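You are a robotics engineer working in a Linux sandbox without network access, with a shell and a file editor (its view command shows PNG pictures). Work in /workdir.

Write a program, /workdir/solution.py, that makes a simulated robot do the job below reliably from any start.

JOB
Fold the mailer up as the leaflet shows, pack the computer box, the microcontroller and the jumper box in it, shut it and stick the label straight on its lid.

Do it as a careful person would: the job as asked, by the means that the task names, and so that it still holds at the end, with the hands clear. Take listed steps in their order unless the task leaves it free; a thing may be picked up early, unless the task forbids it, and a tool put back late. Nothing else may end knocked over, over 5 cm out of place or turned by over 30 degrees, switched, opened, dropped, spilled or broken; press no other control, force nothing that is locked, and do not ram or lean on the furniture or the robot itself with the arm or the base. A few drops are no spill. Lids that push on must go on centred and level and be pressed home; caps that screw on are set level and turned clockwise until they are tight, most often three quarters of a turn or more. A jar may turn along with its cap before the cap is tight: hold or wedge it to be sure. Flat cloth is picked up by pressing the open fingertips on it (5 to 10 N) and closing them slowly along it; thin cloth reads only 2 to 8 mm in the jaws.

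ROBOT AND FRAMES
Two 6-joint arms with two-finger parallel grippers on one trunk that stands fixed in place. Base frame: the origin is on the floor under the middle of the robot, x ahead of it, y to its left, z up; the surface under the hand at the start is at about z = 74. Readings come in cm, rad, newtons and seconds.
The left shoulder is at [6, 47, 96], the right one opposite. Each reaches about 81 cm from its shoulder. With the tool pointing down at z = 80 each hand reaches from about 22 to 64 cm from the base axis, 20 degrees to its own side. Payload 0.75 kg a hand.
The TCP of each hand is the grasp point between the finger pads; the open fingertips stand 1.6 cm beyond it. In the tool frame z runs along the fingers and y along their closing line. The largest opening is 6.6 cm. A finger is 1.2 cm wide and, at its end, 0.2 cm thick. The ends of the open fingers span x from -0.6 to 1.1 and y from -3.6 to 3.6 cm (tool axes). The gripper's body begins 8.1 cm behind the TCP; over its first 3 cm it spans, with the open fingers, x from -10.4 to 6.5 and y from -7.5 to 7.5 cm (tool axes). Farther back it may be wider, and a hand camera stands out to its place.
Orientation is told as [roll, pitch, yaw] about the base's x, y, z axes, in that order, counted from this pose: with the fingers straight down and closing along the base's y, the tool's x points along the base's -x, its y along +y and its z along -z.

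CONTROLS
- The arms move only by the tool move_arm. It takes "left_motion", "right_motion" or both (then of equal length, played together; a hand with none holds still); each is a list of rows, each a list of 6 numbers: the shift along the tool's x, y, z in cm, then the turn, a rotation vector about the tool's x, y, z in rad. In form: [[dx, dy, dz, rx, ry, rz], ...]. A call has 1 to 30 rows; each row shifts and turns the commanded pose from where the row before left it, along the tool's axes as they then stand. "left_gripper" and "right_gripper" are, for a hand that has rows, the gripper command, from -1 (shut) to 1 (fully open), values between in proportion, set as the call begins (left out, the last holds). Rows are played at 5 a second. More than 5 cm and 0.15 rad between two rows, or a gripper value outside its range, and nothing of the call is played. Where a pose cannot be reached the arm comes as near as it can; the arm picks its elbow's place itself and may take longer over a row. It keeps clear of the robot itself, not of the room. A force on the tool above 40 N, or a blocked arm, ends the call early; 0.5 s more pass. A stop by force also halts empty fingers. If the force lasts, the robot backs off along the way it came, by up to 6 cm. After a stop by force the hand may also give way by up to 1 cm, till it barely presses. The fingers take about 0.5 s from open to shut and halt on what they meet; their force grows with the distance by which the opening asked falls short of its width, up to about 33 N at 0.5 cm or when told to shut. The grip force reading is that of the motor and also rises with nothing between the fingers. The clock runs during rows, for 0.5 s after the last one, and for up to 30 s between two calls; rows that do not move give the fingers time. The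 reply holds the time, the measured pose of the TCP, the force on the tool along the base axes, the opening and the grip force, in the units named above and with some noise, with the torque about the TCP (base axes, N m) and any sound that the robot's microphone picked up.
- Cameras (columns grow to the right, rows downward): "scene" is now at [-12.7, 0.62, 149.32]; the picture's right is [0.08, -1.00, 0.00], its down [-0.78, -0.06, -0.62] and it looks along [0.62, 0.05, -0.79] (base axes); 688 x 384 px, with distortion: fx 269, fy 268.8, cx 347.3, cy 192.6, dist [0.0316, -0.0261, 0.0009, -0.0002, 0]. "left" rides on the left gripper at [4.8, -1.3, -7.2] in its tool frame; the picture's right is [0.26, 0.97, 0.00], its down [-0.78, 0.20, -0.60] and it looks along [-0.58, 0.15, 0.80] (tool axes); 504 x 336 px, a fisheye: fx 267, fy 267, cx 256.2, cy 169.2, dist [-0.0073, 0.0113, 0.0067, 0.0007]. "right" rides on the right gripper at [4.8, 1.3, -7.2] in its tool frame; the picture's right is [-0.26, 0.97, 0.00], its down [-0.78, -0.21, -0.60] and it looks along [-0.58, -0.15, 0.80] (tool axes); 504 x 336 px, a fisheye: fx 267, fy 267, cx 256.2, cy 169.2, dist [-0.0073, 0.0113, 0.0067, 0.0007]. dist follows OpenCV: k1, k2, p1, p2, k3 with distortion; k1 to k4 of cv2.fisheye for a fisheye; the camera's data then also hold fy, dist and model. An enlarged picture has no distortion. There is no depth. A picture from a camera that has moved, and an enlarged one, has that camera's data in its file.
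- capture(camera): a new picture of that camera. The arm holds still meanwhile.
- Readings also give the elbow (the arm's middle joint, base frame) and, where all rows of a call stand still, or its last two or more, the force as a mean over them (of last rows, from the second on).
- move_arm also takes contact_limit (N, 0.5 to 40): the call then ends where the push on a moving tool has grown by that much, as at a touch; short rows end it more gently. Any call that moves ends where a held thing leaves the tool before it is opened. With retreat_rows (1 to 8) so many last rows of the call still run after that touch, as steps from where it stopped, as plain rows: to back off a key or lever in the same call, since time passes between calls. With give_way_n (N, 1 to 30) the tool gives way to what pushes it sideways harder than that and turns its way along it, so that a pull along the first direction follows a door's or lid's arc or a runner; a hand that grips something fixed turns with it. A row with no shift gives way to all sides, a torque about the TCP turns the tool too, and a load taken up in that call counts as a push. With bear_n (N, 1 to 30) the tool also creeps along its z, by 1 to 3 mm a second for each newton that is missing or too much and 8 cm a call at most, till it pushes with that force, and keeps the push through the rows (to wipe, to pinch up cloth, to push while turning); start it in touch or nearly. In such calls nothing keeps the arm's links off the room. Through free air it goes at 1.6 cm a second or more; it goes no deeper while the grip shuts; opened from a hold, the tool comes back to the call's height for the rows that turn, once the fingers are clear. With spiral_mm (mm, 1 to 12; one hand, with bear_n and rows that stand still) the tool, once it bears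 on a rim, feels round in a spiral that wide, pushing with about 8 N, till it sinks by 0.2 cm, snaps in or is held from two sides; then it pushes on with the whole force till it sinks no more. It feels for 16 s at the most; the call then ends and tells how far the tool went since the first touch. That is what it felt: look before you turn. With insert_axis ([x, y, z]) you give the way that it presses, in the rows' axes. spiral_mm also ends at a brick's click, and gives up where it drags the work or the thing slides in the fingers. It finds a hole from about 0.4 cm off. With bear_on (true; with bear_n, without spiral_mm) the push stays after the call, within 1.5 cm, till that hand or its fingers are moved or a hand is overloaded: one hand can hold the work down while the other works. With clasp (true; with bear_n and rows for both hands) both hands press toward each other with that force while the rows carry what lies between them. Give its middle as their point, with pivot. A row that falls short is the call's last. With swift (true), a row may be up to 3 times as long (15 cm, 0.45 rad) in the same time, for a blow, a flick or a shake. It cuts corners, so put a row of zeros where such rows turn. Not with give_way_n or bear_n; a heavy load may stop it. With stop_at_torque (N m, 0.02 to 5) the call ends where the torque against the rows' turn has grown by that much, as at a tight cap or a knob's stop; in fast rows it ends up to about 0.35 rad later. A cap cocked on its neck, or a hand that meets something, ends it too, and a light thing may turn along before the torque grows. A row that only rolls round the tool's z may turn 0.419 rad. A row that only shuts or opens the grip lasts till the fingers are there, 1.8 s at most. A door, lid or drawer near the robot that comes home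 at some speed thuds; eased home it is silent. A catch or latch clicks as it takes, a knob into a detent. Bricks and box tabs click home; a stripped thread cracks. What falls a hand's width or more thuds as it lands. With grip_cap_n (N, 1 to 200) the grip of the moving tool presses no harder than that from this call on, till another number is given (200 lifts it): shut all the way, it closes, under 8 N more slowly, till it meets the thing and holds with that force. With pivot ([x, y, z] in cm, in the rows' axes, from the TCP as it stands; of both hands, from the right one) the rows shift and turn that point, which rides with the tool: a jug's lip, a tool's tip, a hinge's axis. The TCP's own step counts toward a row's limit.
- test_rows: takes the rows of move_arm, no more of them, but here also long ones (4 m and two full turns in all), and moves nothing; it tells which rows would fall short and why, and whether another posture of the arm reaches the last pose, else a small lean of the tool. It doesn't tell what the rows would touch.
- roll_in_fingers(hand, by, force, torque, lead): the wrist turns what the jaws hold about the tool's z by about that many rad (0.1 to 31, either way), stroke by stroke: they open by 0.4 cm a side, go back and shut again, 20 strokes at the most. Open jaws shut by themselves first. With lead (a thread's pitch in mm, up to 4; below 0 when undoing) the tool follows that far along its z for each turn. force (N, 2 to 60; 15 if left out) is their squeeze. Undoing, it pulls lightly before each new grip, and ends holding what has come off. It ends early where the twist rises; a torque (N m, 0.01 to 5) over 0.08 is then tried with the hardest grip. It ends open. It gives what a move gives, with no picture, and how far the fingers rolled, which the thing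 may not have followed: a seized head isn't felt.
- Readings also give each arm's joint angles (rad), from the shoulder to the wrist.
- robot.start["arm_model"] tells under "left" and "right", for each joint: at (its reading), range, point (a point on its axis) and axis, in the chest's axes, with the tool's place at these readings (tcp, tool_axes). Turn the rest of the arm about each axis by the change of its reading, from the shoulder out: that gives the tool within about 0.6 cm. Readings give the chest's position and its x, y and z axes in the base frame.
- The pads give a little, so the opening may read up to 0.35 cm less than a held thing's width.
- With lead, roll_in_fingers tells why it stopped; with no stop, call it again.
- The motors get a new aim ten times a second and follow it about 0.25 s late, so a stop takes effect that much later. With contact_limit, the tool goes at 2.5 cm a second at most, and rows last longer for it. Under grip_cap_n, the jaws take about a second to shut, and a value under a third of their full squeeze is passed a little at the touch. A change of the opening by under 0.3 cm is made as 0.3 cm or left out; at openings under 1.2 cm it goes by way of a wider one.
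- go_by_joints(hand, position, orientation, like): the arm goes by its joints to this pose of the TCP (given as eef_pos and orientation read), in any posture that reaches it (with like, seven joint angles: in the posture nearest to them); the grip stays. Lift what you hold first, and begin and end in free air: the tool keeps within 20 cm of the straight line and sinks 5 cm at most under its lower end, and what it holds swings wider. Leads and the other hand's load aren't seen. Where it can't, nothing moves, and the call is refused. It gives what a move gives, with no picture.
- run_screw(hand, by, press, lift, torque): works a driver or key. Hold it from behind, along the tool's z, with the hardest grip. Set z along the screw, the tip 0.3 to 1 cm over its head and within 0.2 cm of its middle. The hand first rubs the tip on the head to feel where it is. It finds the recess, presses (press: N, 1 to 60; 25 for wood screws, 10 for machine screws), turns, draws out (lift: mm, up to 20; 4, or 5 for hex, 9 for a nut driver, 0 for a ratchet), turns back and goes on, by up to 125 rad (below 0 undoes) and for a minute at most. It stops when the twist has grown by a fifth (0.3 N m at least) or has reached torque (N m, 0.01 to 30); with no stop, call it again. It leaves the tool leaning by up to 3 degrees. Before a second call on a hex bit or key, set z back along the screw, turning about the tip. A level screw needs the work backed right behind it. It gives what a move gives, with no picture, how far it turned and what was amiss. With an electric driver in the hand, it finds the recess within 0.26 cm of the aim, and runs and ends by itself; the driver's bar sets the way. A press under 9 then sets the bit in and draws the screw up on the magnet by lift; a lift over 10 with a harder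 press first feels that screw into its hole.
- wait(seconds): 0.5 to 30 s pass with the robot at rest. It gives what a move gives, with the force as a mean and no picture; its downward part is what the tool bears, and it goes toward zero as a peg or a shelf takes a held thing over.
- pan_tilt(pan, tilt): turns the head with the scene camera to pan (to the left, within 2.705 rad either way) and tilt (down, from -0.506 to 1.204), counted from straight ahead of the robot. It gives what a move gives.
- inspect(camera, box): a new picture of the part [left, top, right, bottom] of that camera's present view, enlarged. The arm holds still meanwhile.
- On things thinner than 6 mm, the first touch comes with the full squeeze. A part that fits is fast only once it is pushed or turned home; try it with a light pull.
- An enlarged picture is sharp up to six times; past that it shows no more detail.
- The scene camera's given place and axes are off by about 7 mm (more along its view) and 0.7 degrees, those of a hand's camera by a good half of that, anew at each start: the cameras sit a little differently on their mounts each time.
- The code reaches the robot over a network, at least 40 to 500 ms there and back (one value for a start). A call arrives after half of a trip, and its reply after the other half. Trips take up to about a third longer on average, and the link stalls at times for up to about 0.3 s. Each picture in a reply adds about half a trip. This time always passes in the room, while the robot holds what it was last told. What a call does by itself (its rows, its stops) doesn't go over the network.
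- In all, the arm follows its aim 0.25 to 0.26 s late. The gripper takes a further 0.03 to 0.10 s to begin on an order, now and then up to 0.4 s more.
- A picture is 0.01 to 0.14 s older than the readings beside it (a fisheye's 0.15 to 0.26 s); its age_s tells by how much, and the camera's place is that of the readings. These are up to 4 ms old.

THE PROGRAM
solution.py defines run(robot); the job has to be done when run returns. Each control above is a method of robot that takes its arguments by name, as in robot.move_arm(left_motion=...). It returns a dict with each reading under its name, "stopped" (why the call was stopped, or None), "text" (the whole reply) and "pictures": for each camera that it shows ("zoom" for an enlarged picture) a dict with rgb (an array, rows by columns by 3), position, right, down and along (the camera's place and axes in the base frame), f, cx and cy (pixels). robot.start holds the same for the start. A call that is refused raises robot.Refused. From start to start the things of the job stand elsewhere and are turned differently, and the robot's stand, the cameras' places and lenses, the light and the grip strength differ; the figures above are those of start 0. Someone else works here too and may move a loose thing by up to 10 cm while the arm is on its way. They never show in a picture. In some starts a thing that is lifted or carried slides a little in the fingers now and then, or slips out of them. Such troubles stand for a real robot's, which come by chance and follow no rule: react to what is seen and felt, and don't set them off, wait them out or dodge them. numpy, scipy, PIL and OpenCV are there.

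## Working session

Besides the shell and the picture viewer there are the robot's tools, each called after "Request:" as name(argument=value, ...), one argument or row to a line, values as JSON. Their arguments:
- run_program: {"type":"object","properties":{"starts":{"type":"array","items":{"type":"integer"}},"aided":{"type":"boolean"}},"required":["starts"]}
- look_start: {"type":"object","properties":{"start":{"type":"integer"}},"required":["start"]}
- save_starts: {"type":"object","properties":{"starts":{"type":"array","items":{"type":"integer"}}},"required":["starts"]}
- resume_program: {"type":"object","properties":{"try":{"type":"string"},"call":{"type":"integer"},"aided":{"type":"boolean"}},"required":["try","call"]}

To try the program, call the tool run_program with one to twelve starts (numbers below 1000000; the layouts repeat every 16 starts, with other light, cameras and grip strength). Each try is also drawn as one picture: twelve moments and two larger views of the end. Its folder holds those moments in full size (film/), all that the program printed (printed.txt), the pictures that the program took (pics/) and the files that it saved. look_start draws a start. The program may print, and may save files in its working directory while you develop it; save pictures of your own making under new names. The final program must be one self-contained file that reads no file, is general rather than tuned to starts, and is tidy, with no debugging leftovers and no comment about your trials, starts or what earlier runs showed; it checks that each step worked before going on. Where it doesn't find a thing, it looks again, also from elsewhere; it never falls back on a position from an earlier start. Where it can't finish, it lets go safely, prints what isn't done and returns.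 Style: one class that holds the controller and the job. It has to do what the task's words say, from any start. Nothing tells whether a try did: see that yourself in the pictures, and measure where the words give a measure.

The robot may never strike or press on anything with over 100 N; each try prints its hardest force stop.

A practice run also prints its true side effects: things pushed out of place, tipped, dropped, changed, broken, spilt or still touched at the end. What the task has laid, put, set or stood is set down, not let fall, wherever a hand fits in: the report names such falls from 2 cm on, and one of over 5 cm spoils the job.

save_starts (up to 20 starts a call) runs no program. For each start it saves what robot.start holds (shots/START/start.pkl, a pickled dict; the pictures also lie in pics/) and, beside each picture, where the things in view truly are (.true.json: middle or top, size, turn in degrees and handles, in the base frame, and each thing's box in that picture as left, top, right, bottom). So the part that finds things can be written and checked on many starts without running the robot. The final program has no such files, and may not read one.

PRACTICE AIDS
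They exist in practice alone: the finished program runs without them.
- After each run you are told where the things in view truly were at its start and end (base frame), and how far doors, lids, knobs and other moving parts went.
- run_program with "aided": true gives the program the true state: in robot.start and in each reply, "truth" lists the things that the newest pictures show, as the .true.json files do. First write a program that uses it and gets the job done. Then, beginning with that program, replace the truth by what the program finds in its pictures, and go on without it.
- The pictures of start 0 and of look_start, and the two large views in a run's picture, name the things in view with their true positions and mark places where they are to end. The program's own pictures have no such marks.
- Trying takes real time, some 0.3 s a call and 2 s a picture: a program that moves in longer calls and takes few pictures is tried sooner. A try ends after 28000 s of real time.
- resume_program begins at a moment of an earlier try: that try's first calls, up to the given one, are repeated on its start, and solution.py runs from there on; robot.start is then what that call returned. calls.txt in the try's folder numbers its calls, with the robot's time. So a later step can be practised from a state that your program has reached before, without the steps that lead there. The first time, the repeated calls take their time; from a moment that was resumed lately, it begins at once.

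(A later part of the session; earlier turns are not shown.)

```bash
cd /workdir && cat src/i_label.py src/j_job.py dev.py exp.py build.py lg.sh
```

```text
    # ---- labelling ----

    def label_hold(self, middle, yaw, bend, shift=(0, 0, 0)):
        """A waypoint that has the near right corner of a level label in the jaws, bent up by an angle."""
        (x, y, slant), turn = self.label_grip, about('z', yaw)
        R = turn @ about('x', -bend) @ about('z', -slant) @ lean(90, 90, 90)
        return self.spot(middle + turn @ (vec(x, y, 0) + shift), R, by=vec(0.35, 0, 1.5))

    def peel_label(self):
        """Pinch the label by its free corner and peel it off the feeder from that end."""
        pose, self.label_grip = self.things.pop('label'), vec(*LABEL_GRIP)

        def at(bend, *shift):
            return self.label_hold(pose[:3], pose[3] + 90, bend, shift or (0, 0, 0))

        self.travel(RIGHT, at(45, -1.5, -3, 3.5), 2.6)
        pose = self.fit_thing(self.hand_view(RIGHT), 'label', pose)
        if pose is None:
            raise Setback('the label is no longer where it was')
        self.move({RIGHT: [at(45, -0.7, -1.2, 1.2), at(45)]}, speed=4, rest=1)
        self.move({RIGHT: at(45)}, rest=4, grip={RIGHT: 0}, grip_cap_n=200)
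        self.move({RIGHT: [at(40, 0, 0.1, 1), at(34, 0, 0.5, 2.5), at(30, 0, 1.1, 5)]}, speed=2.5, carrying=True)
        self.move({RIGHT: at(30, -2, 1.5, 9)}, speed=6, carrying=True)

    def see_held_label(self):
        """Measure how the label sits in the jaws. Returns whether it is there."""
        p, R = self.pose(RIGHT)
        pinch, jaws = p + R @ vec(0.35, 0, 1.5), R @ lean(90, 90, 90).T

        def shape(v):
            flat = corners('label', vec(-v[0], -v[1], 0, 90))[:4]
            return [pinch + flat @ (jaws @ about('z', v[2]) @ about('x', -v[3])).T]

        start = np.r_[self.label_grip, 6]
        cam = self.scene_view(shape(start)[0], 3)
        fits = [self.fit_shape(cam, 'label', shape, start + (0, 0, turn, 0), vec(0.5, 0.5, 10, 3), (1, 0.5, 0.25, 0.2), 0.2)
                for turn in (-12, -4, 4)]
        values, share = max(fits, key=lambda fit: fit[1])
        if share > 0.5:
            self.label_grip = values[:3]
        return share > 0.5

    def lay_label(self):
        """Lay the label on the lid from its free end, press it down and draw the fingers out."""
        def at(*shift):
            return self.label_hold(self.to_world((*LABEL_PLACE, RIM - 0.15)), self.place[2], 30, shift)

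        def dabs(*places):
            return [self.way((LABEL_PLACE[0], LABEL_PLACE[1] + y, RIM + z), lean(-90, 25, -90), -force * UP)
                    for y in places for z, force in ((0.8, 0), (0, 5), (0, 5), (0.8, 0))]

        self.travel(RIGHT, at(0, 1.1, 9), load=np.zeros((1, 3)))
        self.move({RIGHT: at(0, 1.1, 6)}, speed=5, rest=2, carrying=True)
        if not self.see_held_label():
            self.move({RIGHT: at(0, -4, 9)}, grip={RIGHT: 2.6})
            raise Setback('the label is not in the hand')
        self.move({RIGHT: at(0, 1.2, 5.6)}, speed=3, rest=2, carrying=True)
        self.move({RIGHT: [at(0, 1.2, 4), at(0, 0.6, 2.4), at(0, 0.15, 0.9)]}, speed=2, rest=1, carrying=True)
        self.travel(LEFT, (dabs(3.7)[0][0] + 3 * UP, dabs(3.7)[0][1]), 0)
        self.move({LEFT: dabs(3.7, 2.2, 0.7)[:-1]}, speed=3)
        self.move({RIGHT: at(0, 0.15, 0.9)}, grip={RIGHT: 0.8}, rest=2)
        self.move({RIGHT: [at(-0.3, -1.2, 1.2), at(-1, -3, 1.9)]}, speed=2)
        self.move({RIGHT: at(-1, -8, 8)})
        self.move({LEFT: dabs(0.7, -0.8, -2.3, -3.7)[3:]}, speed=3)
        self.move({LEFT: self.goal_way(LEFT, 5 * UP)})

    def label_is_on(self):
        """Whether the label shows flat and straight on the lid."""
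        pose = vec(*self.to_world((*LABEL_PLACE, RIM - 0.15)), self.place[2] + 90)
        found = self.fit_thing(self.scene_view(corners('label', pose), 4), 'label', pose)
        return found is not None and abs(found[3] - pose[3]) < 8

    # ---- the job ----

    def persist(self, step, *arguments, tries=3):
        """Do a step, and after a setback clear the hands and do it again."""
        for attempt in range(tries):
            try:
                return step(*arguments)
            except (Setback, self.robot.Refused) as trouble:
                print(f'setback: {trouble}')
                if attempt == tries - 1:
                    raise
                self.clear_hands()

    def clear_hands(self):
        """Let go of whatever the hands pinch or press on and take them away."""
        for h in NAME:
            try:
                self.lean_on({h: 0 * UP})
                self.move({h: self.goal_way(h)}, rest=2, grip={h: min(6.6, self.width(h) + 1.2)}, grip_cap_n=200)
                if self.tip(h)[2] < 15:
                    self.move({h: self.goal_way(h, 3 * UP - 4 * self.pose(h)[1][:, 2])})
            except (Setback, self.robot.Refused):
                self.resync(h)
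            try:
                self.park(h)
            except (Setback, self.robot.Refused):
                self.jump(h, vec(30, 30 * h, 100), DOWN)

    def survey(self):
        self.calibrate()
        for name in ITEMS + ['label']:
            self.find(name)
        self.find_strip()
        self.choose_work_place()

    def move_aside(self, name):
        if name not in self.things or self.parking_spot(name) is not None:
            self.find(name)
            spot = self.parking_spot(name)
            if spot is not None:
                self.carry(name, spot, height=2.8)
                self.find(name)

    def stand_wall(self, end):
        ear, wall = ('ear', end, LEFT), ('wall', end)
        for lifted in (end, -end):
            if not self.angles.get(('wall', lifted)) and self.angles.get(('ear', lifted, LEFT), 0) < 9:
                self.settle()
                self.table[lifted] = self.lift_ear(lifted)
        self.settle({ear: (0, 40)})
        if not self.angles.get(wall) and not self.raise_wall(end, self.table[end]):
            self.angles[ear] = 0
            raise Setback('the fingers missed an ear')
        self.settle({wall: (0, 100), ear: (-30, 30)}, slack=9)
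        if self.angles[wall] < 60:
            self.angles.update({wall: 0, ear: 0})
            raise Setback('an end wall did not stay up')

    def fold_side(self, h):
        ears = [('ear', end, h) for end in (BACK, FRONT)]
        self.settle({ear: (-25, 100) for ear in ears} if self.angles.get(('outer', h), 0) < 20 else None)
        self.hold_floor(-h)
        for attempt in range(3):
            for ear in ears:
                if self.angles.get(ear, 0) < 65:
                    self.fold_ear(h, ear[1])
            if self.angles.get(('outer', h), 0) < 20:
                self.park(h)
                self.locate({ear: (0, 100) for ear in ears})
            if min(self.angles[ear] for ear in ears) > 65:
                break
        self.angles.update(dict.fromkeys(ears, 90))
        if self.angles.get(('outer', h), 0) < 20:
            self.raise_side(h)
            self.park(h)
            self.locate({('outer', h): (0, 60), ('inner', h): (0, 60)})
            if self.angles['outer', h] < 20:
                raise Setback('a side panel did not come up')
        self.right_walls(h)
        if not self.roll_side(h):
            raise Setback('the tabs of a side did not click into their slots')
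        self.seat_side(h)
        self.angles['wall', FRONT] = 89
        self.park(h)
        self.unpin(-h, 10 * UP)

    def pack(self, name):
        self.settle(slack=2.5)
        if name not in self.things and self.is_packed(name):
            return
        self.find(name)
        x, y, z, side = SLOTS[name]
        self.carry(name, vec(*self.to_world((x, y, z)), self.place[2]), side)
        self.settle(slack=9)
        if not self.is_packed(name):
            raise Setback(f'the {name} is not in the mailer')

    def turn_wing_in(self, h):
        self.settle({('wing', h): (-30, 100)}, slack=1.5)
        self.hold_goods(-h)
        self.fold_wing(h)
        self.park(h)
        self.unpin(-h, 7 * UP)
        self.settle({('wing', h): (0, 100)}, slack=9)
        if self.angles['wing', h] < 75:
            raise Setback('a wing did not stay in')

    def shut(self):
        self.settle(slack=1.5)
        self.hold_wall(RIGHT)
        self.locate()
        if self.angles.get('tuck', 0) < 20:
            self.crease_tuck()
        self.shut_lid()
        self.park(LEFT)
        self.unpin(RIGHT)
        self.settle({'lid': (20, 92), 'tuck': (20, 95)}, slack=9)
        if self.angles['lid'] < 82 or self.angles['tuck'] < 70:
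            raise Setback('the lid did not stay shut')

    def stick_label(self):
        self.settle(slack=2.5)
        self.find('label')
        self.peel_label()
        self.locate()
        self.lay_label()
        self.settle(slack=9)

    def steps(self):
        """The job's steps in order: what each achieves, the method and its arguments."""
        return [('finding the things', self.survey),
                *[(f'moving the {name} out of the way', self.move_aside, name) for name in ITEMS[::-1]],
                ('standing the back wall up', self.stand_wall, BACK), ('standing the front wall up', self.stand_wall, FRONT),
                *[(f'folding the {NAME[h]} side', self.fold_side, h) for h in NAME],
                *[(f'packing the {name}', self.pack, name) for name in ITEMS],
                *[(f'folding the {NAME[h]} wing', self.turn_wing_in, h) for h in NAME],
                ('shutting the lid', self.shut), ('sticking the label on', self.stick_label)]

    def run(self):
        steps = self.steps()
        for index, (_, step, *arguments) in enumerate(steps):
            try:
                self.persist(step, *arguments)
            except (Setback, self.robot.Refused):
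                self.clear_hands()
                print('Not done:', '; '.join(what for what, *_ in steps[index:]))
                return
        print('The job is done.' if self.label_is_on() else 'Not done: the label does not show straight on the lid.')

import pickle, json, builtins, sys, traceback, time
np.set_printoptions(precision=2, suppress=True, linewidth=200)
_LOG=open('log.txt','a')
def print(*a):
    _LOG.write(' '.join(str(x) for x in a)+'\n'); _LOG.flush()
class Dev(MailerJob):
    watch=()
    def __init__(s,robot,state=None):
        s.n=0; s.T={}; s.x={}
        if state is None: super().__init__(robot)
        else:
            s.angles={}; s.things={}; s.clicks=0
            s.__dict__.update(state); s.robot=robot; s.reading={**state['reading'],**robot.start}
        s.take(s.reading)
    def take(s,o):
        t=o.get('truth')
        if t:
            for a in (t['things'] if isinstance(t,dict) else t): s.T[a['name']]=dict(a,n=s.n)
    def call(s,control,**k):
        o=super().call(control,**k); s.n+=1; s.take(o)
        if control in('move_arm','wait'):
            odd=[l for l in o['text'].split('\n') if not l.startswith(('time_s','left_','right_','chest','head','left joints allow','right joints allow','truth','stops so far'))]
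            if odd and control=='move_arm': print('   NOTE',s.n,s.where(),[l[:170] for l in odd])
        return o
    def where(s):
        f=sys._getframe(); out=[]
        while f:
            if f.f_code.co_name not in('where','call','move','run_paths','swing','run','<module>','lean_on') and f.f_locals.get('self') is s: out.append(f'{f.f_code.co_name}:{f.f_lineno}')
            f=f.f_back
        return '<'.join(out[:2])
    def move(s,ways,*a,**k):
        r=super().move(ways,*a,**k); w=s.where()
        if w.split(':')[0] in s.watch:
            for h,x in ways.items(): s.show(w.split('<')[0],(h,),(x[-1] if isinstance(x,list) else x)[3])
            s.peek()
        return r
    def peek(s): s.look((3,0,9),23)
    def glide(s,h,*a,**k):
        r=super().glide(h,*a,**k); w=s.where()
        if 'roll_side' in s.watch: s.show('glide J'+str(s.joints(h)[3:]),(h,)); s.look((3,0,9),23)
        return r
    def mark(s,tag=''):
        d={k:v for k,v in s.__dict__.items() if k not in('robot','watch')}
        d['reading']={k:v for k,v in s.reading.items() if k not in('pictures','truth')}
        if d['scene']: d['scene']={k:(np.zeros_like(v) if k=='rgb' else v) for k,v in d['scene'].items() if k!='maps'}|{'maps':{}}
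        pickle.dump(d,open(f'state_{s.n}.pkl','wb')); print(f'== mark {s.n} {tag} t={s.reading["time_s"]}')
    def show(s,tag='',hands=(1,-1),by=TIP):
        t=f'[{s.n}] {tag}'
        for h in hands:
            p,R=s.pose(h); t+=f' | {NAME[h][0]} tip{s.tip(h,by).round(1)} d{(p-s.forward(h,s.goal[h][0])[0]).round(1)} F{s.force(h).round(0)} w{s.width(h)}'
        print(t)
    def tell(s,tag=''):
        m=s.T.get('mailer')
        if m: print(f'      {tag} M',m['centre'][:2],(m['yaw']+270)%360-180,m.get('tilt') or '',{k[7:].replace('left ','L').replace('right ','R').replace(' wall',''):round(v['now']) for k,v in s.T.items() if 'now' in v and v['n']>=s.n and abs(v['now']-s.x.get(k,0))>1.4})
        s.x.update({k:v['now'] for k,v in s.T.items() if 'now' in v and abs(v['now']-s.x.get(k,0))>1.4})
    def look(s,p=(3,0,3),r=20,tag=''):
        v=s.scene_view(s.to_world(np.array(p)+np.array([(r,r,0),(-r,-r,0),(r,-r,0),(-r,r,0)])*[0.55,1,1])); s.tell(tag); return v
    def true_place(s,tag=''):
        s.look((3,0,3),22,tag); m=s.T['mailer']; s.place=vec(*m['centre'][:2],(m['yaw']+270)%360-180)
    def true_things(s):
        for k in ITEMS+['label']:
            a=s.T[k]; s.things[k]=vec(*a['centre'][:2],a['foot_top_z'][0],a['yaw'])
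        x,y,z,yaw=s.things['label']; yaw=yaw%180-90; s.things['feeder']=vec(x+6*cosd(yaw),y+6*sind(yaw),TABLE,yaw)
    # full-flow logging
    crutch=True
    def true_state(s):
        ang={}
        for p in PANELS:
            if p=='base': continue
            if p=='lid': k='lid'
            elif p=='tuck': k='tuck flap'
            elif p[0]=='wall': k=('back' if p[1]==1 else 'front')+' wall'
            elif p[0]=='ear': k=NAME[p[2]]+(' back' if p[1]==1 else ' front')+' ear'
            else: k=NAME[p[1]]+' '+dict(outer='outer wall',inner='inner wall',top='wall top',wing='lid wing')[p[0]]
            a=s.T.get('mailer '+k)
            if a and a['n']>=s.n: ang[p]=a['now']
        m=s.T.get('mailer')
        return (vec(*m['centre'][:2],(m['yaw']+270)%360-180) if m and m['n']>=s.n else None),ang
    @staticmethod
    def short(p): return p if isinstance(p,str) else p[0][:3]+''.join({1:'B',-1:'F'}[v] if (p[0] in('wall','ear') and i==0) else {1:'L',-1:'R'}[v] for i,v in enumerate(p[1:]))
    def keep(s,kind,**d):
        with open('seen.pkl','ab') as f: pickle.dump(dict(d,kind=kind,n=s.n,scene_error=s.scene_error,levels=s.card_levels,T={k:v for k,v in s.T.items() if v['n']>=s.n}),f)
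    def fit_mailer(s,cam,doubtful):
        t0=time.process_time(); place,angles,share=super().fit_mailer(cam,doubtful); tp,ta=s.true_state()
        s.keep('mailer',place=s.place,angles=dict(s.angles),doubtful=doubtful,tp=tp,ta=ta)
        bad={s.short(p):(round(angles.get(p,0)),round(v)) for p,v in ta.items() if p in doubtful or abs(v-angles.get(p,0))>7}
        err=None if tp is None else (place-tp).round(1)
        print(f'  [{s.n}] locate {place.round(1)} err {err} share {share:.2f}',' '.join(f'{k}:{a}/{b}' for k,(a,b) in bad.items()))
        if s.crutch and tp is not None:
            if (np.abs(err)>(0.7,0.7,3)).any() or share<0.55: print('     BAD place'); place,share=tp,0.9
            for p in doubtful:
                if p in ta and abs(ta[p]-angles[p])>15: print('     BAD angle',s.short(p)); angles[p]=ta[p]
        return place,angles,share
    def fit_thing(s,cam,name,pose,*a):
        r=super().fit_thing(cam,name,pose,*a); t=s.T.get(name); t=t if t and t['n']>=s.n else None
        s.keep('thing',name=name,pose=pose,cam={k:v for k,v in cam.items() if k not in('rgb','maps')})
        err=None if r is None or not t else vec(*(r[:2]-t['centre'][:2]),(r[3]-t['yaw']+90)%180-90).round(1)
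        print(f'  [{s.n}] {name} {"hand" if cam["fisheye"] else "scene"} {None if r is None else r[[0,1,3]].round(1)} err {err}')
        if s.crutch and t and (r is None or (np.abs(err)>(0.5,0.5,5)).any()):
            print('     BAD thing',t['centre'],t['yaw'],t['tilt'])
            if t['tilt']<10 and abs(t['foot_top_z'][0]-pose[2])<0.6 and np.linalg.norm(t['centre'][:2]-pose[:2])<3: r=vec(*t['centre'][:2],pose[2],pose[3]+(t['yaw']-pose[3]+90)%180-90)
        return r
    def is_packed(s,name):
        r=super().is_packed(name); t=s.T.get(name); s.keep('packed',name=name,place=s.place)
        print(f'  [{s.n}] packed {name} {r}',t and t['n']>=s.n and (s.to_mailer(t['centre']).round(1),round(t['yaw']-s.place[2]),t['tilt'])); return r
    def see_held_label(s):
        s.keep('held0',pose=s.pose(RIGHT)); r=super().see_held_label(); t=s.T.get('label'); s.keep('held',pose=s.pose(RIGHT))
        print(f'  [{s.n}] held label {r}',s.label_grip.round(2),t and (s.to_mailer(t['centre']).round(2),round(t['yaw']+90-s.place[2],1),t['tilt'],t['n'])); return r
    def solve_calibration(s,*a):
        r=super().solve_calibration(*a); m=s.T.get('mailer'); print(f'  [{s.n}] calibration {r:.2f}',s.place.round(1),m and (m['centre'][:2],(m['yaw']+270)%360-180)); return r
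    def choose_work_place(s):
        super().choose_work_place(); print('  strip',vec(*s.strip),'work',s.work_place.round(1))
    def clear_hands(s):
        e=sys.exc_info()[1]
        if e: print('     at',' < '.join(f'{f.name}:{f.lineno}' for f in traceback.extract_tb(e.__traceback__)[::-1][:4]))
        if s.T: s.look(tag='setback')
        super().clear_hands()
    def persist(s,step,*a,**k):
        s.mark(f'{step.__name__} {a} cpu={time.process_time():.0f}'); return super().persist(step,*a,**k)
    def steps(s): return super().steps()[s.x.get('first',0):s.x.get('last',99)]
    def go(s,first=0,last=99):
        s.x.update(first=first,last=last); s.run(); s.mark('end')
for _n in('shift_mailer','lift_ear','raise_wall','fold_ear','raise_side','right_walls','roll_side','seat_side','carry','fold_wing','crease_tuck','shut_lid','peel_label','lay_label'):
    def _f(s,*a,_n=_n,**k):
        n=s.n; r=getattr(MailerJob,_n)(s,*a,**k); print(f'  [{n}-{s.n}] {_n}',*[np.round(x,1) if not isinstance(x,str) else x for x in a],'' if r is None else f'-> {r*1:.2f}'); return r
    setattr(Dev,_n,_f)
def guarded(f):
    def run(robot):
        try: f(start(robot))
        except Exception: print(traceback.format_exc()[-900:])
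    return run
@guarded
def run(c):
    c.go()
import sys,glob,base64,zlib
src=''.join(open(f).read() for f in sorted(glob.glob('src/[a-y]_*.py')))
if sys.argv[1:2]==['final']:
    open('solution.py','w').write(src+open('src/z_run.py').read()); sys.exit()
sts=[]
for t,n in zip(sys.argv[1::2],sys.argv[2::2]):
    b=base64.b64encode(zlib.compress(open(f'runs/{t}/state_{n}.pkl','rb').read())).decode()
    sts.append(f'pickle.loads(__import__("zlib").decompress(__import__("base64").b64decode("{b}")))')
s=src+open('dev.py').read()+'\nSTATES=['+','.join(sts)+''']
def start(robot):
    if not STATES: return Dev(robot)
    key=lambda s: abs(s['reading']['time_s']-robot.start['time_s'])+np.abs(np.array(s['reading']['left_eef_pos'])-robot.start['left_eef_pos']).sum()
    return Dev(robot,min(STATES,key=key))
'''+open('exp.py').read()
compile(s,'solution.py','exec'); open('solution.py','w').write(s)
#!/bin/bash
# lg.sh run start [from-pattern]: compact log
f=/workdir/runs/$1_start$2/log.txt
sed -n "/${3:-mark}/,\$p" $f | sed -E 's/ cpu=[0-9]+//; s/ +/ /g; s/\[ /[/g; s/left hand out of reach, approached as far as the arm can/L OOR/; s/right hand out of reach, approached as far as the arm can/R OOR/' | cut -c1-${4:-200}
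```

```bash
cd /workdir && cat t26.py && echo ------- && cat t27.py && echo ------ && cat fake.py load.py seen.py && echo ---- && cat t24.py
```

```text
from fake import *
from multiprocessing import Pool
c=Fake(); h=-1; end=1
def dense(w):
    P=[np.mgrid[tuple(slice(a,b,(int((b-a)/1.0)+2)*1j) for a,b in zip(*part))].reshape(3,-1).T for part in HAND_PARTS]
    P=[p[(np.isclose(p,p.min(0))|np.isclose(p,p.max(0))).sum(1)>=2] for p in P]
    for z in np.linspace(1.6,-7.7,19):
        t=min(1,(1.6-z)/6.9); P.append([(x,s*(w/2+y),z) for x in(-0.15-2.65*t,0.4,0.9+1.9*t) for y in(0.45*t,0.25+2.75*t) for s in(1,-1)])
    return np.concatenate(P)
def polygap(panel,ang,pts):
    o,*u=folded(panel,np.r_[[[0,0,0]],np.eye(3)],ang); L=(pts-o)@(np.array(u)-o).T; poly=np.array(PANELS[panel][3],float)
    a=poly; b=np.roll(poly,-1,0); d=b-a; t=np.clip(((L[:,None,:2]-a)*d).sum(2)/(d*d).sum(1),0,1); dist=np.linalg.norm(L[:,None,:2]-a-t[...,None]*d,axis=2).min(1)
    cr=d[:,0]*(L[:,None,1]-a[:,1])-d[:,1]*(L[:,None,0]-a[:,0]); ins=(cr>=0).all(1)|(cr<=0).all(1); dist[ins]=0
    return np.hypot(dist,np.maximum(np.abs(L[:,2]-0.15)-0.15,0)),L,ins
def boxgap(pts,lo,hi): o=np.maximum(lo-pts,pts-hi); return (np.linalg.norm(np.maximum(o,0),axis=1)+np.minimum(o.max(1),0)).min()
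PP={w:dense(w) for w in(0,3,6.6)}
def score(par,lx=41.2,dy=23.7,verbose=False):
    tilt,swing,roll,z,w,until=par; P=PP[w]; g=dict(wing=9,feed=9,table=9,ear=9,entry=9)
    for a,gap in [(-14,1.6),(-9,.2),(10,.2),(25,.2),(40,.2),(55,.2),(70,.2)]+([] if w else [(90,.2)]):
        e=1 if w else np.interp(a,[0,until],[1,0]); ang={('wall',1):86,('ear',1,h):a}
        R=lean((swing*e-90)*h,tilt*e+50*(1-e),(-90+roll*e)*h)
        side=np.sign(R[0,1]) if w else 0
        by=vec(0.35,side*w/2,1.6); tip=folded(('ear',1,h),(5.67+1.9+(z-1.9)*e,12.2*h,-gap-0.3),ang); pts=(P-by)@R.T+tip
        for wall,wing in((84,0),(91,0),(86,-20)): g['wing']=min(g['wing'],polygap(('wing',h),{('wall',1):wall,('wing',h):wing},pts)[0].min())
        W=pts@about('z',-6).T+(33.4,dy,0)
        g['feed']=min(g['feed'],boxgap(W,vec(lx,-6,0),vec(lx+12,6,7.5)),boxgap(W,vec(lx-2.2,-4.4,7.4),vec(lx+2,4.4,7.6))); g['table']=min(g['table'],pts[:,2].min()-0.3)
        d,L,ins=polygap(('ear',1,h),{('wall',1):86,('ear',1,h):max(a,-9)},pts)
        if gap>1: g['entry']=d.min()
    if verbose: return {k:round(float(v),1) for k,v in g.items()}
    return min(g['wing'],g['feed']+0.3,g['table']+0.3,g['entry']+0.7)
if __name__=='__main__':
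  for lx,dy in((41.2,23.7),(41,27.5),(60,27.5)):
    for w in(0,6.6):
        C=[(t,s,r,z,w,u) for t in(35,42,50,58) for s in(0,15,30) for r in((-90,-45,0,45,90) if w==0 else(-90,90,70,110)) for z in(2,3,4) for u in((80,) if w else(70,110))]
        with Pool(2) as p: S=p.starmap(score,[(x,lx,dy) for x in C])
        for i in np.argsort(S)[::-1][:3]: print(lx,dy,C[i],score(C[i],lx,dy,True))
  print('now',score((43,0,0,1.9,0,80),60,27,True),score((43,24,0,1.9,0,80),43.7,26,True))
-------
from seen import *
from multiprocessing import Pool
def ridge(cam):
    MailerJob.tint(cam,'card'); light=cam['maps']['light']
    closed=cv2.morphologyEx(light,cv2.MORPH_CLOSE,np.ones((9,9),np.uint8))
    r=np.clip(1-light/(closed+1),0,0.4)*(closed>0.35*np.percentile(light,75))
    return cv2.GaussianBlur(np.float32(r),(0,0),1.5)
def cut(panel):
    P=np.array(PANELS[panel][3],float); hinge,axis=np.array(PANELS[panel][1]),np.array(PANELS[panel][2]); out=[]
    for a,b in zip(P,np.roll(P,-1,0)):
        d=lambda p: abs((p-hinge)[0]*axis[1]-(p-hinge)[1]*axis[0])
        if max(d(a),d(b))>0.5: out+=[(*p,CARD/2) for p in np.linspace(a,b,int(np.linalg.norm(b-a)/0.3)+1) if d(p)>1 and cv2.pointPolygonTest(np.float32(OUTLINE),tuple(map(float,p)),True)<0.35]
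    return np.array(out)
def one(d):
    cam=cam_of(d); J=job('074_start10',161); J.card_levels=d['levels']; out=[]
    if d['tp'] is None: return out
    ang={**d['angles'],**d['ta']}; J.angles=ang; J.place=d['tp']
    v,share=J.fit_shape(cam,'card',lambda v:[J.to_world(s,v) for s in slabs(ang)],d['tp'],vec(2,2,8),(0.8,0.4,0.3),0.6); J.place=v; r=ridge(cam)
    for p in [('wall',-1)]+[('ear',e,h) for e in(1,-1) for h in(1,-1)]:
        if p not in d['ta'] or not 60<d['ta'].get(('wall',p[1]),ang.get(('wall',p[1]),0)) or ang.get(('top',p[-1]),0)>75 and p[0]=='ear': continue
        A=np.arange(-40,121,2.) if p[0]=='ear' else np.arange(0,111,1.); pts=cut(p)
        S=np.array([sample(r,project(cam,J.to_world(folded(p,pts,{**ang,p:a})))).mean() for a in A])
        out.append((d['run'][4:],d['n'],str(p),round(d['ta'][p]),A[S.argmax()],round(float(S.max()),3),round(float(S[np.abs(A-A[S.argmax()])>20].max()),3)))
    return out
if __name__=='__main__':
    D=[d for s in(0,1,5,8,10,14) for d in seen(f'074_start{s}') if d['kind']=='mailer' and 120<d['n']<300]
    with Pool(2) as p: R=sum(p.map(one,D),[])
    pickle.dump(R,open('tmp/r.pkl','wb'))
    for k in sorted({r[2] for r in R}):
        rs=[r for r in R if r[2]==k]; e=np.array([r[4]-r[3] for r in rs]); ok=np.abs(e)<12
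        print(k,len(rs),'ok',ok.sum(),'bias',e[ok].mean().round(1),'sd',e[ok].std().round(1),'score',np.percentile([r[5] for r,o in zip(rs,ok) if o],[0,10,50]).round(2)); print('   ',[(r[0],r[1],r[3],int(r[4]),r[5]) for r,o in zip(rs,ok) if not o][:9])
------
# offline dry run: ideal arms, reports tight spots
from load import *
class Fake(MailerJob):
    lim=0.8; card=False; quiet=False
    def __init__(s,run='062_start3',n=294):
        s.__dict__.update(pickle.load(open(f'/workdir/runs/{run}/state_{n}.pkl','rb'))); s.w={1:0,-1:0}; s.strip=(-99,99,75); s.label_grip=vec(*LABEL_GRIP); s.n=0; s.rows=0; s.notes=[]; s.held=0.3
        s.reading['stopped']=None
    def joints(s,h): return s.goal[h][0]
    def width(s,h): return s.w[h]
    def force(s,h): return -s.goal[h][1]
    def anchor(s,h): pass
    def call(s,control,**k): s.n+=1; return {}
    def where(s):
        f=sys._getframe(); out=[]
        while f:
            if f.f_code.co_name not in('where','call','move','run_paths','swing','run','<module>','lean_on','glide') and f.f_locals.get('self') is s: out.append(f'{f.f_code.co_name}:{f.f_lineno}')
            f=f.f_back
        return '<'.join(out[:2])
    def run_paths(s,paths,grip=None,carrying=False,**o):
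        w=s.where()
        for h,g in (grip or {}).items(): s.w[h]=g or (s.held if 'grip_cap_n' in o else 0)
        if w.startswith('roll_side') and o.get('grip_cap_n')==200: s.clicks+=2
        for h,path in paths.items():
            s.n+=1+len(path)//31; s.rows+=len(path); card=s.card or w.startswith('travel')
            sol=s.solids(h); N=['deck','table']+list(s.things)+['mat','cells','case','frames']+list(map(str,PANELS))+['hand']*12; P=s.hand_points(s.w[h]); G=[]
            Q=np.array([s.goal[h][0]]+[q for q,_ in path]); jump=np.abs(np.diff(Q,axis=0)).max()
            for q,push in path[::2]+path[-1:]:
                g=s.gaps(h,q,P,sol); p,R,_,_=s.forward(h,q); p2,R2=s.order(h,q,push); qq=s.inverse(h,p2,R2,q)
                if qq is None: s.notes.append(f'{w} h{h} command out of reach')
                else: g[0]=s.gaps(h,qq,P,[c[:1] for c in sol])[0]-1.2
                g[1]+=1.6
                if not w.startswith('travel'): g[6+len(s.things):6+len(s.things)+len(PANELS)]=s.gaps(h,q,P[P[:,2]<-5],sol)[6+len(s.things):6+len(s.things)+len(PANELS)] if s.card else 9
                G.append(g)
            g=np.min(G,0); bad=[(N[i],round(float(g[i]),1)) for i in np.argsort(g)[:3] if g[i]<s.lim and not(N[i] in ITEMS and g[i]>-1.0 and ('carry' in w or 'pin' in w))]
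            if bad or jump>0.35: s.notes.append(f'{w} h{h} {bad}'+(f' jump {jump:.2f}' if jump>0.35 else ''))
            s.goal[h]=path[-1]
        return True
    def jump(s,h,p,R,bend=1): s.goal[h]=s.posture(h,p,R,bend),np.zeros(3)
    def report(s,tag=''):
        print(f'-- {tag} calls {s.n} rows {s.rows}',*dict.fromkeys(s.notes),sep='\n   '); s.notes=[]
import glob,re,ast,pickle,time,sys,types,json
exec(''.join(open(f).read() for f in sorted(glob.glob('/workdir/src/[a-y]_*.py'))))
np.set_printoptions(precision=2,suppress=True,linewidth=200)
def loadpic(f):
    c=json.load(open(f.replace('.png','.json'))); c['rgb']=cv2.imread(f)[:,:,::-1].copy(); return c
def job(run,n):
    J=MailerJob.__new__(MailerJob); J.__dict__.update(pickle.load(open(f'/workdir/runs/{run}/state_{n}.pkl','rb'))); return J
from load import *
import os
def seen(run):
    out=[]
    with open(f'/workdir/runs/{run}/seen.pkl','rb') as f:
        while True:
            try: out.append(pickle.load(f))
            except EOFError: break
    calls=[l.split() for l in open(f'/workdir/runs/{run}/calls.txt')]
    pics=sorted(glob.glob(f'/workdir/runs/{run}/pics/*.png')); pics=[p for p in pics if '/000_' not in p]
    shots=[int(c[0]) for c in calls if c[3] in('capture','inspect')]
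    m=dict(zip(shots[-len(pics):],pics))
    for d in out: d['pic']=m.get(d['n']); d['run']=run
    return out
def cam_of(d): return shifted(MailerJob.camera(loadpic(d['pic'])),d['scene_error'])
def montage(ims,cols,f='/workdir/tmp/b.png'):
    h=max(i.shape[0] for i in ims); w=max(i.shape[1] for i in ims); ims=[cv2.copyMakeBorder(i,0,h-i.shape[0],0,w-i.shape[1],0) for i in ims]
    ims+= [ims[0]*0]*(-len(ims)%cols); cv2.imwrite(f,np.vstack([np.hstack(ims[k:k+cols]) for k in range(0,len(ims),cols)]))
def pic(run,n,crop=(130,560)):
    d=[d for d in seen(run) if d['n']==n][0]; im=cv2.imread(d['pic'])[:,crop[0]:crop[1]].copy(); cv2.putText(im,f'{run} {n}',(3,14),0,0.5,(0,255,0),1); return im
if __name__=='__main__':
    a=sys.argv[1:]; ims=[]
    for x in a:
        if 'start' in x: run=x
        else: ims.append(pic(run,int(x)))
    montage(ims,3)
----
# dry run of the whole job with ideal arms and perfect sight
from fake import *
from t8 import setup
from multiprocessing import Pool
class Dry(Fake):
    robot=types.SimpleNamespace(Refused=KeyError)
    def calibrate(s): pass
    def find(s,name): s.things[name]=s.true[name]; return s.true[name]
    def find_strip(s): pass
    def locate(s,d=None): pass
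    def hand_view(s,h): return None
    def fit_thing(s,cam,name,pose): return pose
    def is_packed(s,n): return n in s.inside
    def see_held_label(s): return True
    def label_is_on(s): return True
    def carry(s,name,target,side=0,height=8):
        s.held=SIZES[name][1]-0.1; super().carry(name,target,side,height); s.held=0.3; s.true[name]=target
        if height==8: s.inside.add(name)
    def shift_mailer(s): super().shift_mailer(); s.place=s.wanted_place()
    def persist(s,step,*a):
        try: step(*a)
        except Setback as e: s.notes.append(f'SETBACK {step.__name__} {a} {e}')
def one(i):
    c=Dry(); T=setup(c,i); c.true=dict(c.things); c.angles={}; c.inside=set(); c.table={}; c.lim=0
    m=T['mailer']; c.place=vec(*m['centre'][:2],(m['yaw']+270)%360-180); L=c.things['label']; c.strip=(L[1]-8,L[1]+51,L[0]+22)
    t=time.time(); c.run(); return f'{i}: calls {c.n} rows {c.rows} {time.time()-t:.0f}s\n   '+'\n   '.join(dict.fromkeys(n for n in c.notes if 'SETBACK' in n or 'reach' in n or 'jump' in n or min([float(v) for v in re.findall(r", (-?\d+\.\d)\)",n)])<-0.75))
if __name__=='__main__':
    with Pool(2) as p: print(*p.map(one,map(int,sys.argv[1:])),sep='\n')
```

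```bash
cd /workdir; ./lg.sh 074 10 "fold_side (1" 170 | head -60
```

```text
== mark 161 fold_side (1,) t=311.2
 [162] locate [35.5 8.9 -2.9] err [0.3 0.2 0.1] share 0.80 earFL:-1/4
 [162-169] shift_mailer 
 [172] locate [34.3 8.5 -4.8] err [0.2 0.2 0.2] share 0.79 earFL:0/4
 [176-181] fold_ear 1 1 
 [181-186] fold_ear 1 -1 
 [188] locate [34.3 8.4 -4.8] err [0.3 0.2 0.2] share 0.78 walF:61/71 earBL:84/83 earFL:-1/91 earBR:0/-8 earFR:0/-10
 BAD angle earFL
 [188-197] raise_side 1 
 [199] locate [34.4 8.2 -5.4] err [0.3 0.1 0.6] share 0.77 walF:61/71 earBL:90/83 earBR:0/-8 earFR:0/-10
 NOTE 202 right_walls:1150<fold_side:1505 ['L OOR: row 5 (row 5: the arm would meet the other arm; short by 0.8 cm and 0.0 rad)']
 [199-207] right_walls 1 
 NOTE 221 roll_side:1187<fold_side:1506 ['heard: click, click']
 [207-224] roll_side 1 -> 1.00
 [224-227] seat_side 1 
== mark 230 fold_side (-1,) t=471.3
 [232] locate [34.1 8.4 -4.2] err [0.3 0.2 -0.2] share 0.56 
 [236-241] fold_ear -1 1 
 [241-246] fold_ear -1 -1 
 [249] locate [34.3 8.3 -3.5] err [0.2 0.2 0.5] share 0.58 lid:-24/-1 earFR:90/98
 [249-254] fold_ear -1 1 
 [256] locate [34.8 8.5 -0.3] err [0.3 0.2 0.7] share 0.58 lid:-22/0 earFR:90/97
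 [256-261] fold_ear -1 1 
 [263] locate [35.2 8.7 3. ] err [0.2 0.2 -0. ] share 0.55 lid:-22/-1 earFR:90/97
 BAD place
 [263-273] raise_side -1 
 [275] locate [35.4 8.7 4.2] err [0.2 0.1 0.2] share 0.51 lid:-20/-1 earFR:90/97
 BAD place
 NOTE 278 right_walls:1150<fold_side:1505 ['R OOR: row 5 (row 5: the arm would meet the other arm; short by 0.9 cm and 0.0 rad)']
 [275-283] right_walls -1 
 NOTE 301 roll_side:1187<fold_side:1506 ['heard: click, click']
 [283-304] roll_side -1 -> 1.00
 [304-307] seat_side -1 
== mark 311 pack ('computer box',) t=676.0
 [313] locate [35.8 8.8 6. ] err [0.2 0.1 -0. ] share 0.69 
 [313-322] shift_mailer 
 [325] locate [34.9 8.8 1.3] err [0.3 0.1 0.3] share 0.67 
 [330] computer box scene [59.8 32.5 -78.3] err [0.1 0.5 0.7]
 [332] computer box hand [59.7 32.4 -78.3] err [0. 0.4 0.7]
 [330-341] carry computer box [35.2 11. 74.3 1.3] 6 
 [343] locate [34.9 8.8 1.3] err [0.3 0.1 0.3] share 0.67 
 [344] packed computer box True (array([0.8, 2.1, 1.1]), 0, 0)
== mark 344 pack ('microcontroller',) t=743.4
 [345] locate [34.9 8.8 1.3] err [0.3 0.1 0.3] share 0.65 
 [348] microcontroller scene [28.7 -19.3 -22.1] err [0.4 0.2 -0.1]
 [350] microcontroller hand [28.8 -19.3 -22.2] err [0.5 0.2 -0.2]
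 NOTE 356 carry:1260<pack:1519 ['stopped in row 8 (right hand): the held thing left the tool; the commanded pose is now the measured one']
 [348-359] carry microcontroller [35.4 5.2 74.3 1.3] -6 
 [362] locate [34.9 8.7 1.4] err [0.3 0.1 0.4] share 0.68 
 [363] packed microcontroller True (array([-0.4, -4.5, 1.1]), -180, 0)
== mark 363 pack ('jumper box',) t=781.2
 [364] locate [34.9 8.7 1.4] err [0.3 0.1 0.4] share 0.70 
 [367] jumper box scene None err None
 BAD thing [58.7, 19.5, 74.8] 125.0 0
 [370] jumper box hand [58.8 19.9 125.5] err [0.1 0.4 0.5]
 [367-379] carry jumper box [35.2 10.6 76. 1.4] 0 
 [381] locate [34.9 8.7 1.4] err [0.3 0.1 0.4] share 0.70 
 [382] packed jumper box True (array([0.5, 1.8, 2.8]), -180, 0)
== mark 382 turn_wing_in (1,) t=825.3
 [383] locate [34.9 8.8 1.4] err [0.3 0.2 0.4] share 0.71 winL:-2/1
```

```bash
cd /workdir && python3 seen.py 074_start10 172 188 199 232 249 313 && ls runs/074_start10/film | head -20
```

```text
00_0s.png
01_36s.png
02_65s.png
03_105s.png
04_178s.png
05_295s.png
06_410s.png
07_536s.png
08_664s.png
09_746s.png
10_922s.png
11_1069s.png
```

View /workdir/tmp/b.png

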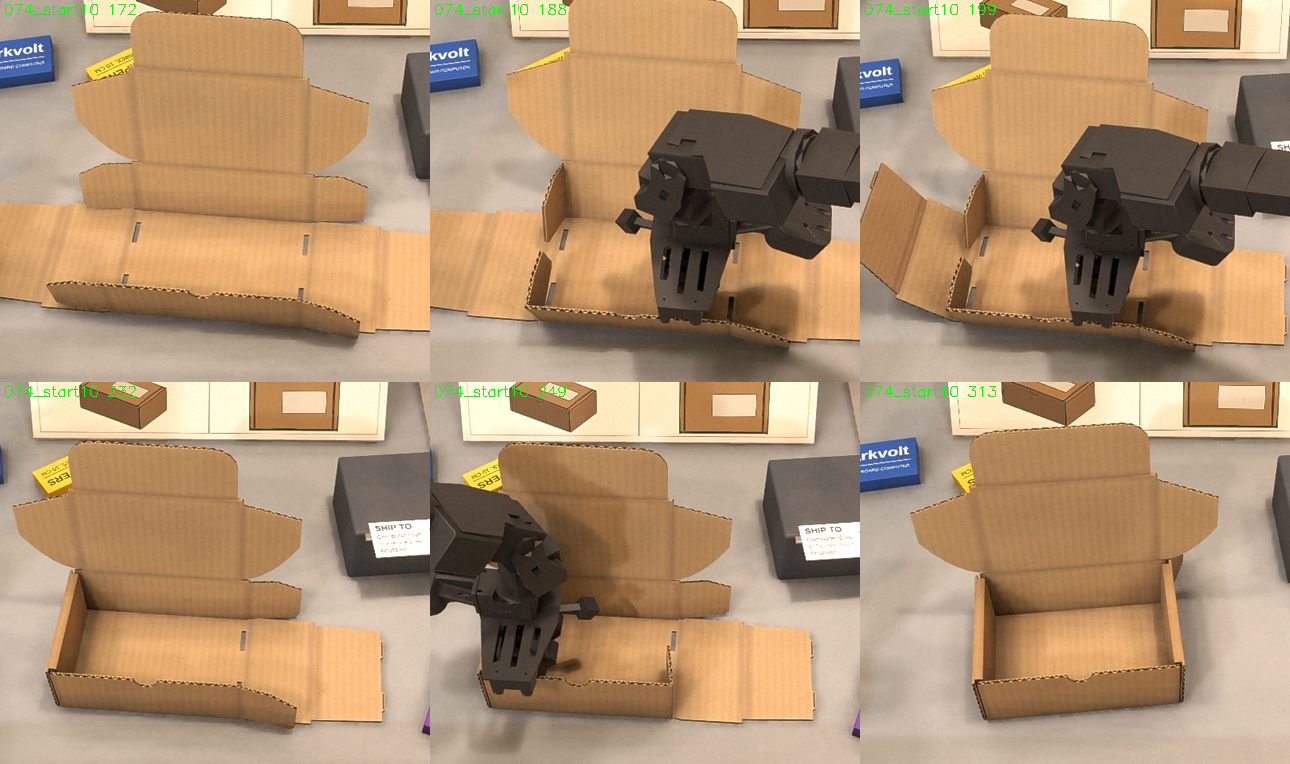

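```bash
cd /workdir && export OMP_NUM_THREADS=1 && time python3 t26.py; cat t8.py | head -20; for s in 0 1 5 8 10 14; do grep -h "strip\|label scene" runs/074_start$s/log.txt | head -2; done
```

```text
41.2 23.7 (50, 30, 90, 3, 0, 110) {'wing': 1.0, 'feed': -0.1, 'table': 1.9, 'ear': 9.0, 'entry': 0.0}
41.2 23.7 (58, 30, 90, 4, 0, 110) {'wing': 1.4, 'feed': -0.1, 'table': 2.1, 'ear': 9.0, 'entry': 0.0}
41.2 23.7 (42, 30, 90, 2, 0, 110) {'wing': 0.3, 'feed': -0.1, 'table': 1.3, 'ear': 9.0, 'entry': 0.0}
41.2 23.7 (50, 30, 90, 4, 6.6, 80) {'wing': 1.8, 'feed': 0.3, 'table': 3.2, 'ear': 9.0, 'entry': 0.8}
41.2 23.7 (50, 30, 70, 4, 6.6, 80) {'wing': 1.1, 'feed': 0.2, 'table': 3.2, 'ear': 9.0, 'entry': 0.4}
41.2 23.7 (42, 30, 90, 2, 6.6, 80) {'wing': 0.7, 'feed': 0.2, 'table': 1.3, 'ear': 9.0, 'entry': 0.8}
41 27.5 (42, 30, 90, 2, 0, 110) {'wing': 0.3, 'feed': 0.1, 'table': 1.3, 'ear': 9.0, 'entry': 0.0}
41 27.5 (35, 0, 90, 4, 0, 110) {'wing': 0.3, 'feed': -0.0, 'table': 2.1, 'ear': 9.0, 'entry': 0.9}
41 27.5 (42, 15, 90, 3, 0, 110) {'wing': 0.7, 'feed': -0.0, 'table': 1.9, 'ear': 9.0, 'entry': 0.2}
41 27.5 (50, 30, 90, 4, 6.6, 80) {'wing': 1.8, 'feed': 1.8, 'table': 3.2, 'ear': 9.0, 'entry': 0.8}
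41 27.5 (58, 30, 110, 4, 6.6, 80) {'wing': 2.1, 'feed': 1.6, 'table': 1.2, 'ear': 9.0, 'entry': 1.1}
41 27.5 (50, 30, 90, 3, 6.6, 80) {'wing': 1.9, 'feed': 1.2, 'table': 2.2, 'ear': 9.0, 'entry': 0.8}
60 27.5 (58, 0, 90, 2, 0, 110) {'wing': 1.0, 'feed': 9.0, 'table': 1.2, 'ear': 9.0, 'entry': 0.3}
60 27.5 (58, 0, 90, 3, 0, 110) {'wing': 1.0, 'feed': 9.0, 'table': 1.9, 'ear': 9.0, 'entry': 0.6}
60 27.5 (58, 0, 90, 4, 0, 110) {'wing': 1.0, 'feed': 9.0, 'table': 2.1, 'ear': 9.0, 'entry': 0.8}
60 27.5 (58, 0, 70, 3, 6.6, 80) {'wing': 2.6, 'feed': 9.0, 'table': 2.1, 'ear': 9.0, 'entry': 1.7}
60 27.5 (58, 15, 90, 4, 6.6, 80) {'wing': 2.2, 'feed': 9.0, 'table': 3.2, 'ear': 9.0, 'entry': 1.5}
60 27.5 (58, 15, 90, 3, 6.6, 80) {'wing': 2.7, 'feed': 9.0, 'table': 2.2, 'ear': 9.0, 'entry': 1.4}
now {'wing': 0.0, 'feed': 7.4, 'table': 1.4, 'ear': 9.0, 'entry': 0.4} {'wing': 0.0, 'feed': 0.3, 'table': 1.4, 'ear': 9.0, 'entry': 0.0}
from load import *
import pickle
def truth(i):
    t=json.load(open(f'shots/{i}/pics/000_scene.true.json')); t=t['things'] if isinstance(t,dict) else t
    return {a['name']:a for a in t}
def setup(J,i):
    T=truth(i); J.things={}
    for k in ITEMS+['label']:
        if k in T: a=T[k]; J.things[k]=vec(*a['centre'][:2],a['foot_top_z'][0],a['yaw'])
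    x,y,z,yaw=J.things['label']; yaw=yaw%180-90; J.things['feeder']=vec(x+6*cosd(yaw),y+6*sind(yaw),TABLE,yaw)
    return T
if __name__=='__main__':
  J=job('062_start3',294); print(J.angles,J.things)
  for i in range(16):
    T=setup(J,i); f=J.things['feeder']; J.place=vec(33.3,np.clip(f[1]+6+19,-4,6),-5); out=[]
    for k in ITEMS:
        if k not in J.things: out.append(k+' unseen'); continue
        t=time.time(); tg=vec(*J.to_world(SLOTS[k]),J.place[2])
        try:
            h,flip,R=J.plan_carry(k,tg); src=J.things.pop(k)
  [33] label scene [ 41.6 -25.9 -89. ] err [ 0.5  0.3 -0. ]
  strip [-35.5  24.   64. ] work [33.4 -1.3 -6. ]
  [33] label scene [ 48.9 -33.2 -89. ] err [ 0.1 -0.3  0. ]
  strip [-41.5  18.5  68.5] work [34.2 -6.  -6. ]
  [33] label scene [ 41.8 -18.5 -89.6] err [ 0.1 -0.1 -0.6]
  strip [-26.   34.   64.5] work [33.4  8.7 -6. ]
  [33] label scene [ 41.  -27.2 -84.6] err [-0.1  0.1  0.4]
  strip [-36.  24.  63.] work [33.4 -1.3 -6. ]
  [33] label scene [ 44.1 -17.2 -84.8] err [0.4 0.2 0.2]
  strip [-25.5  34.   66. ] work [33.7  8.7 -6. ]
  [33] label scene [ 40.9 -11.3 -90.6] err [-0.3 -0.1 -0.6]
  strip [-21.   38.5  63.5] work [33.4 12.5 -6. ]
real	0m12.442s
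user	0m22.302s
sys	0m0.220s
```

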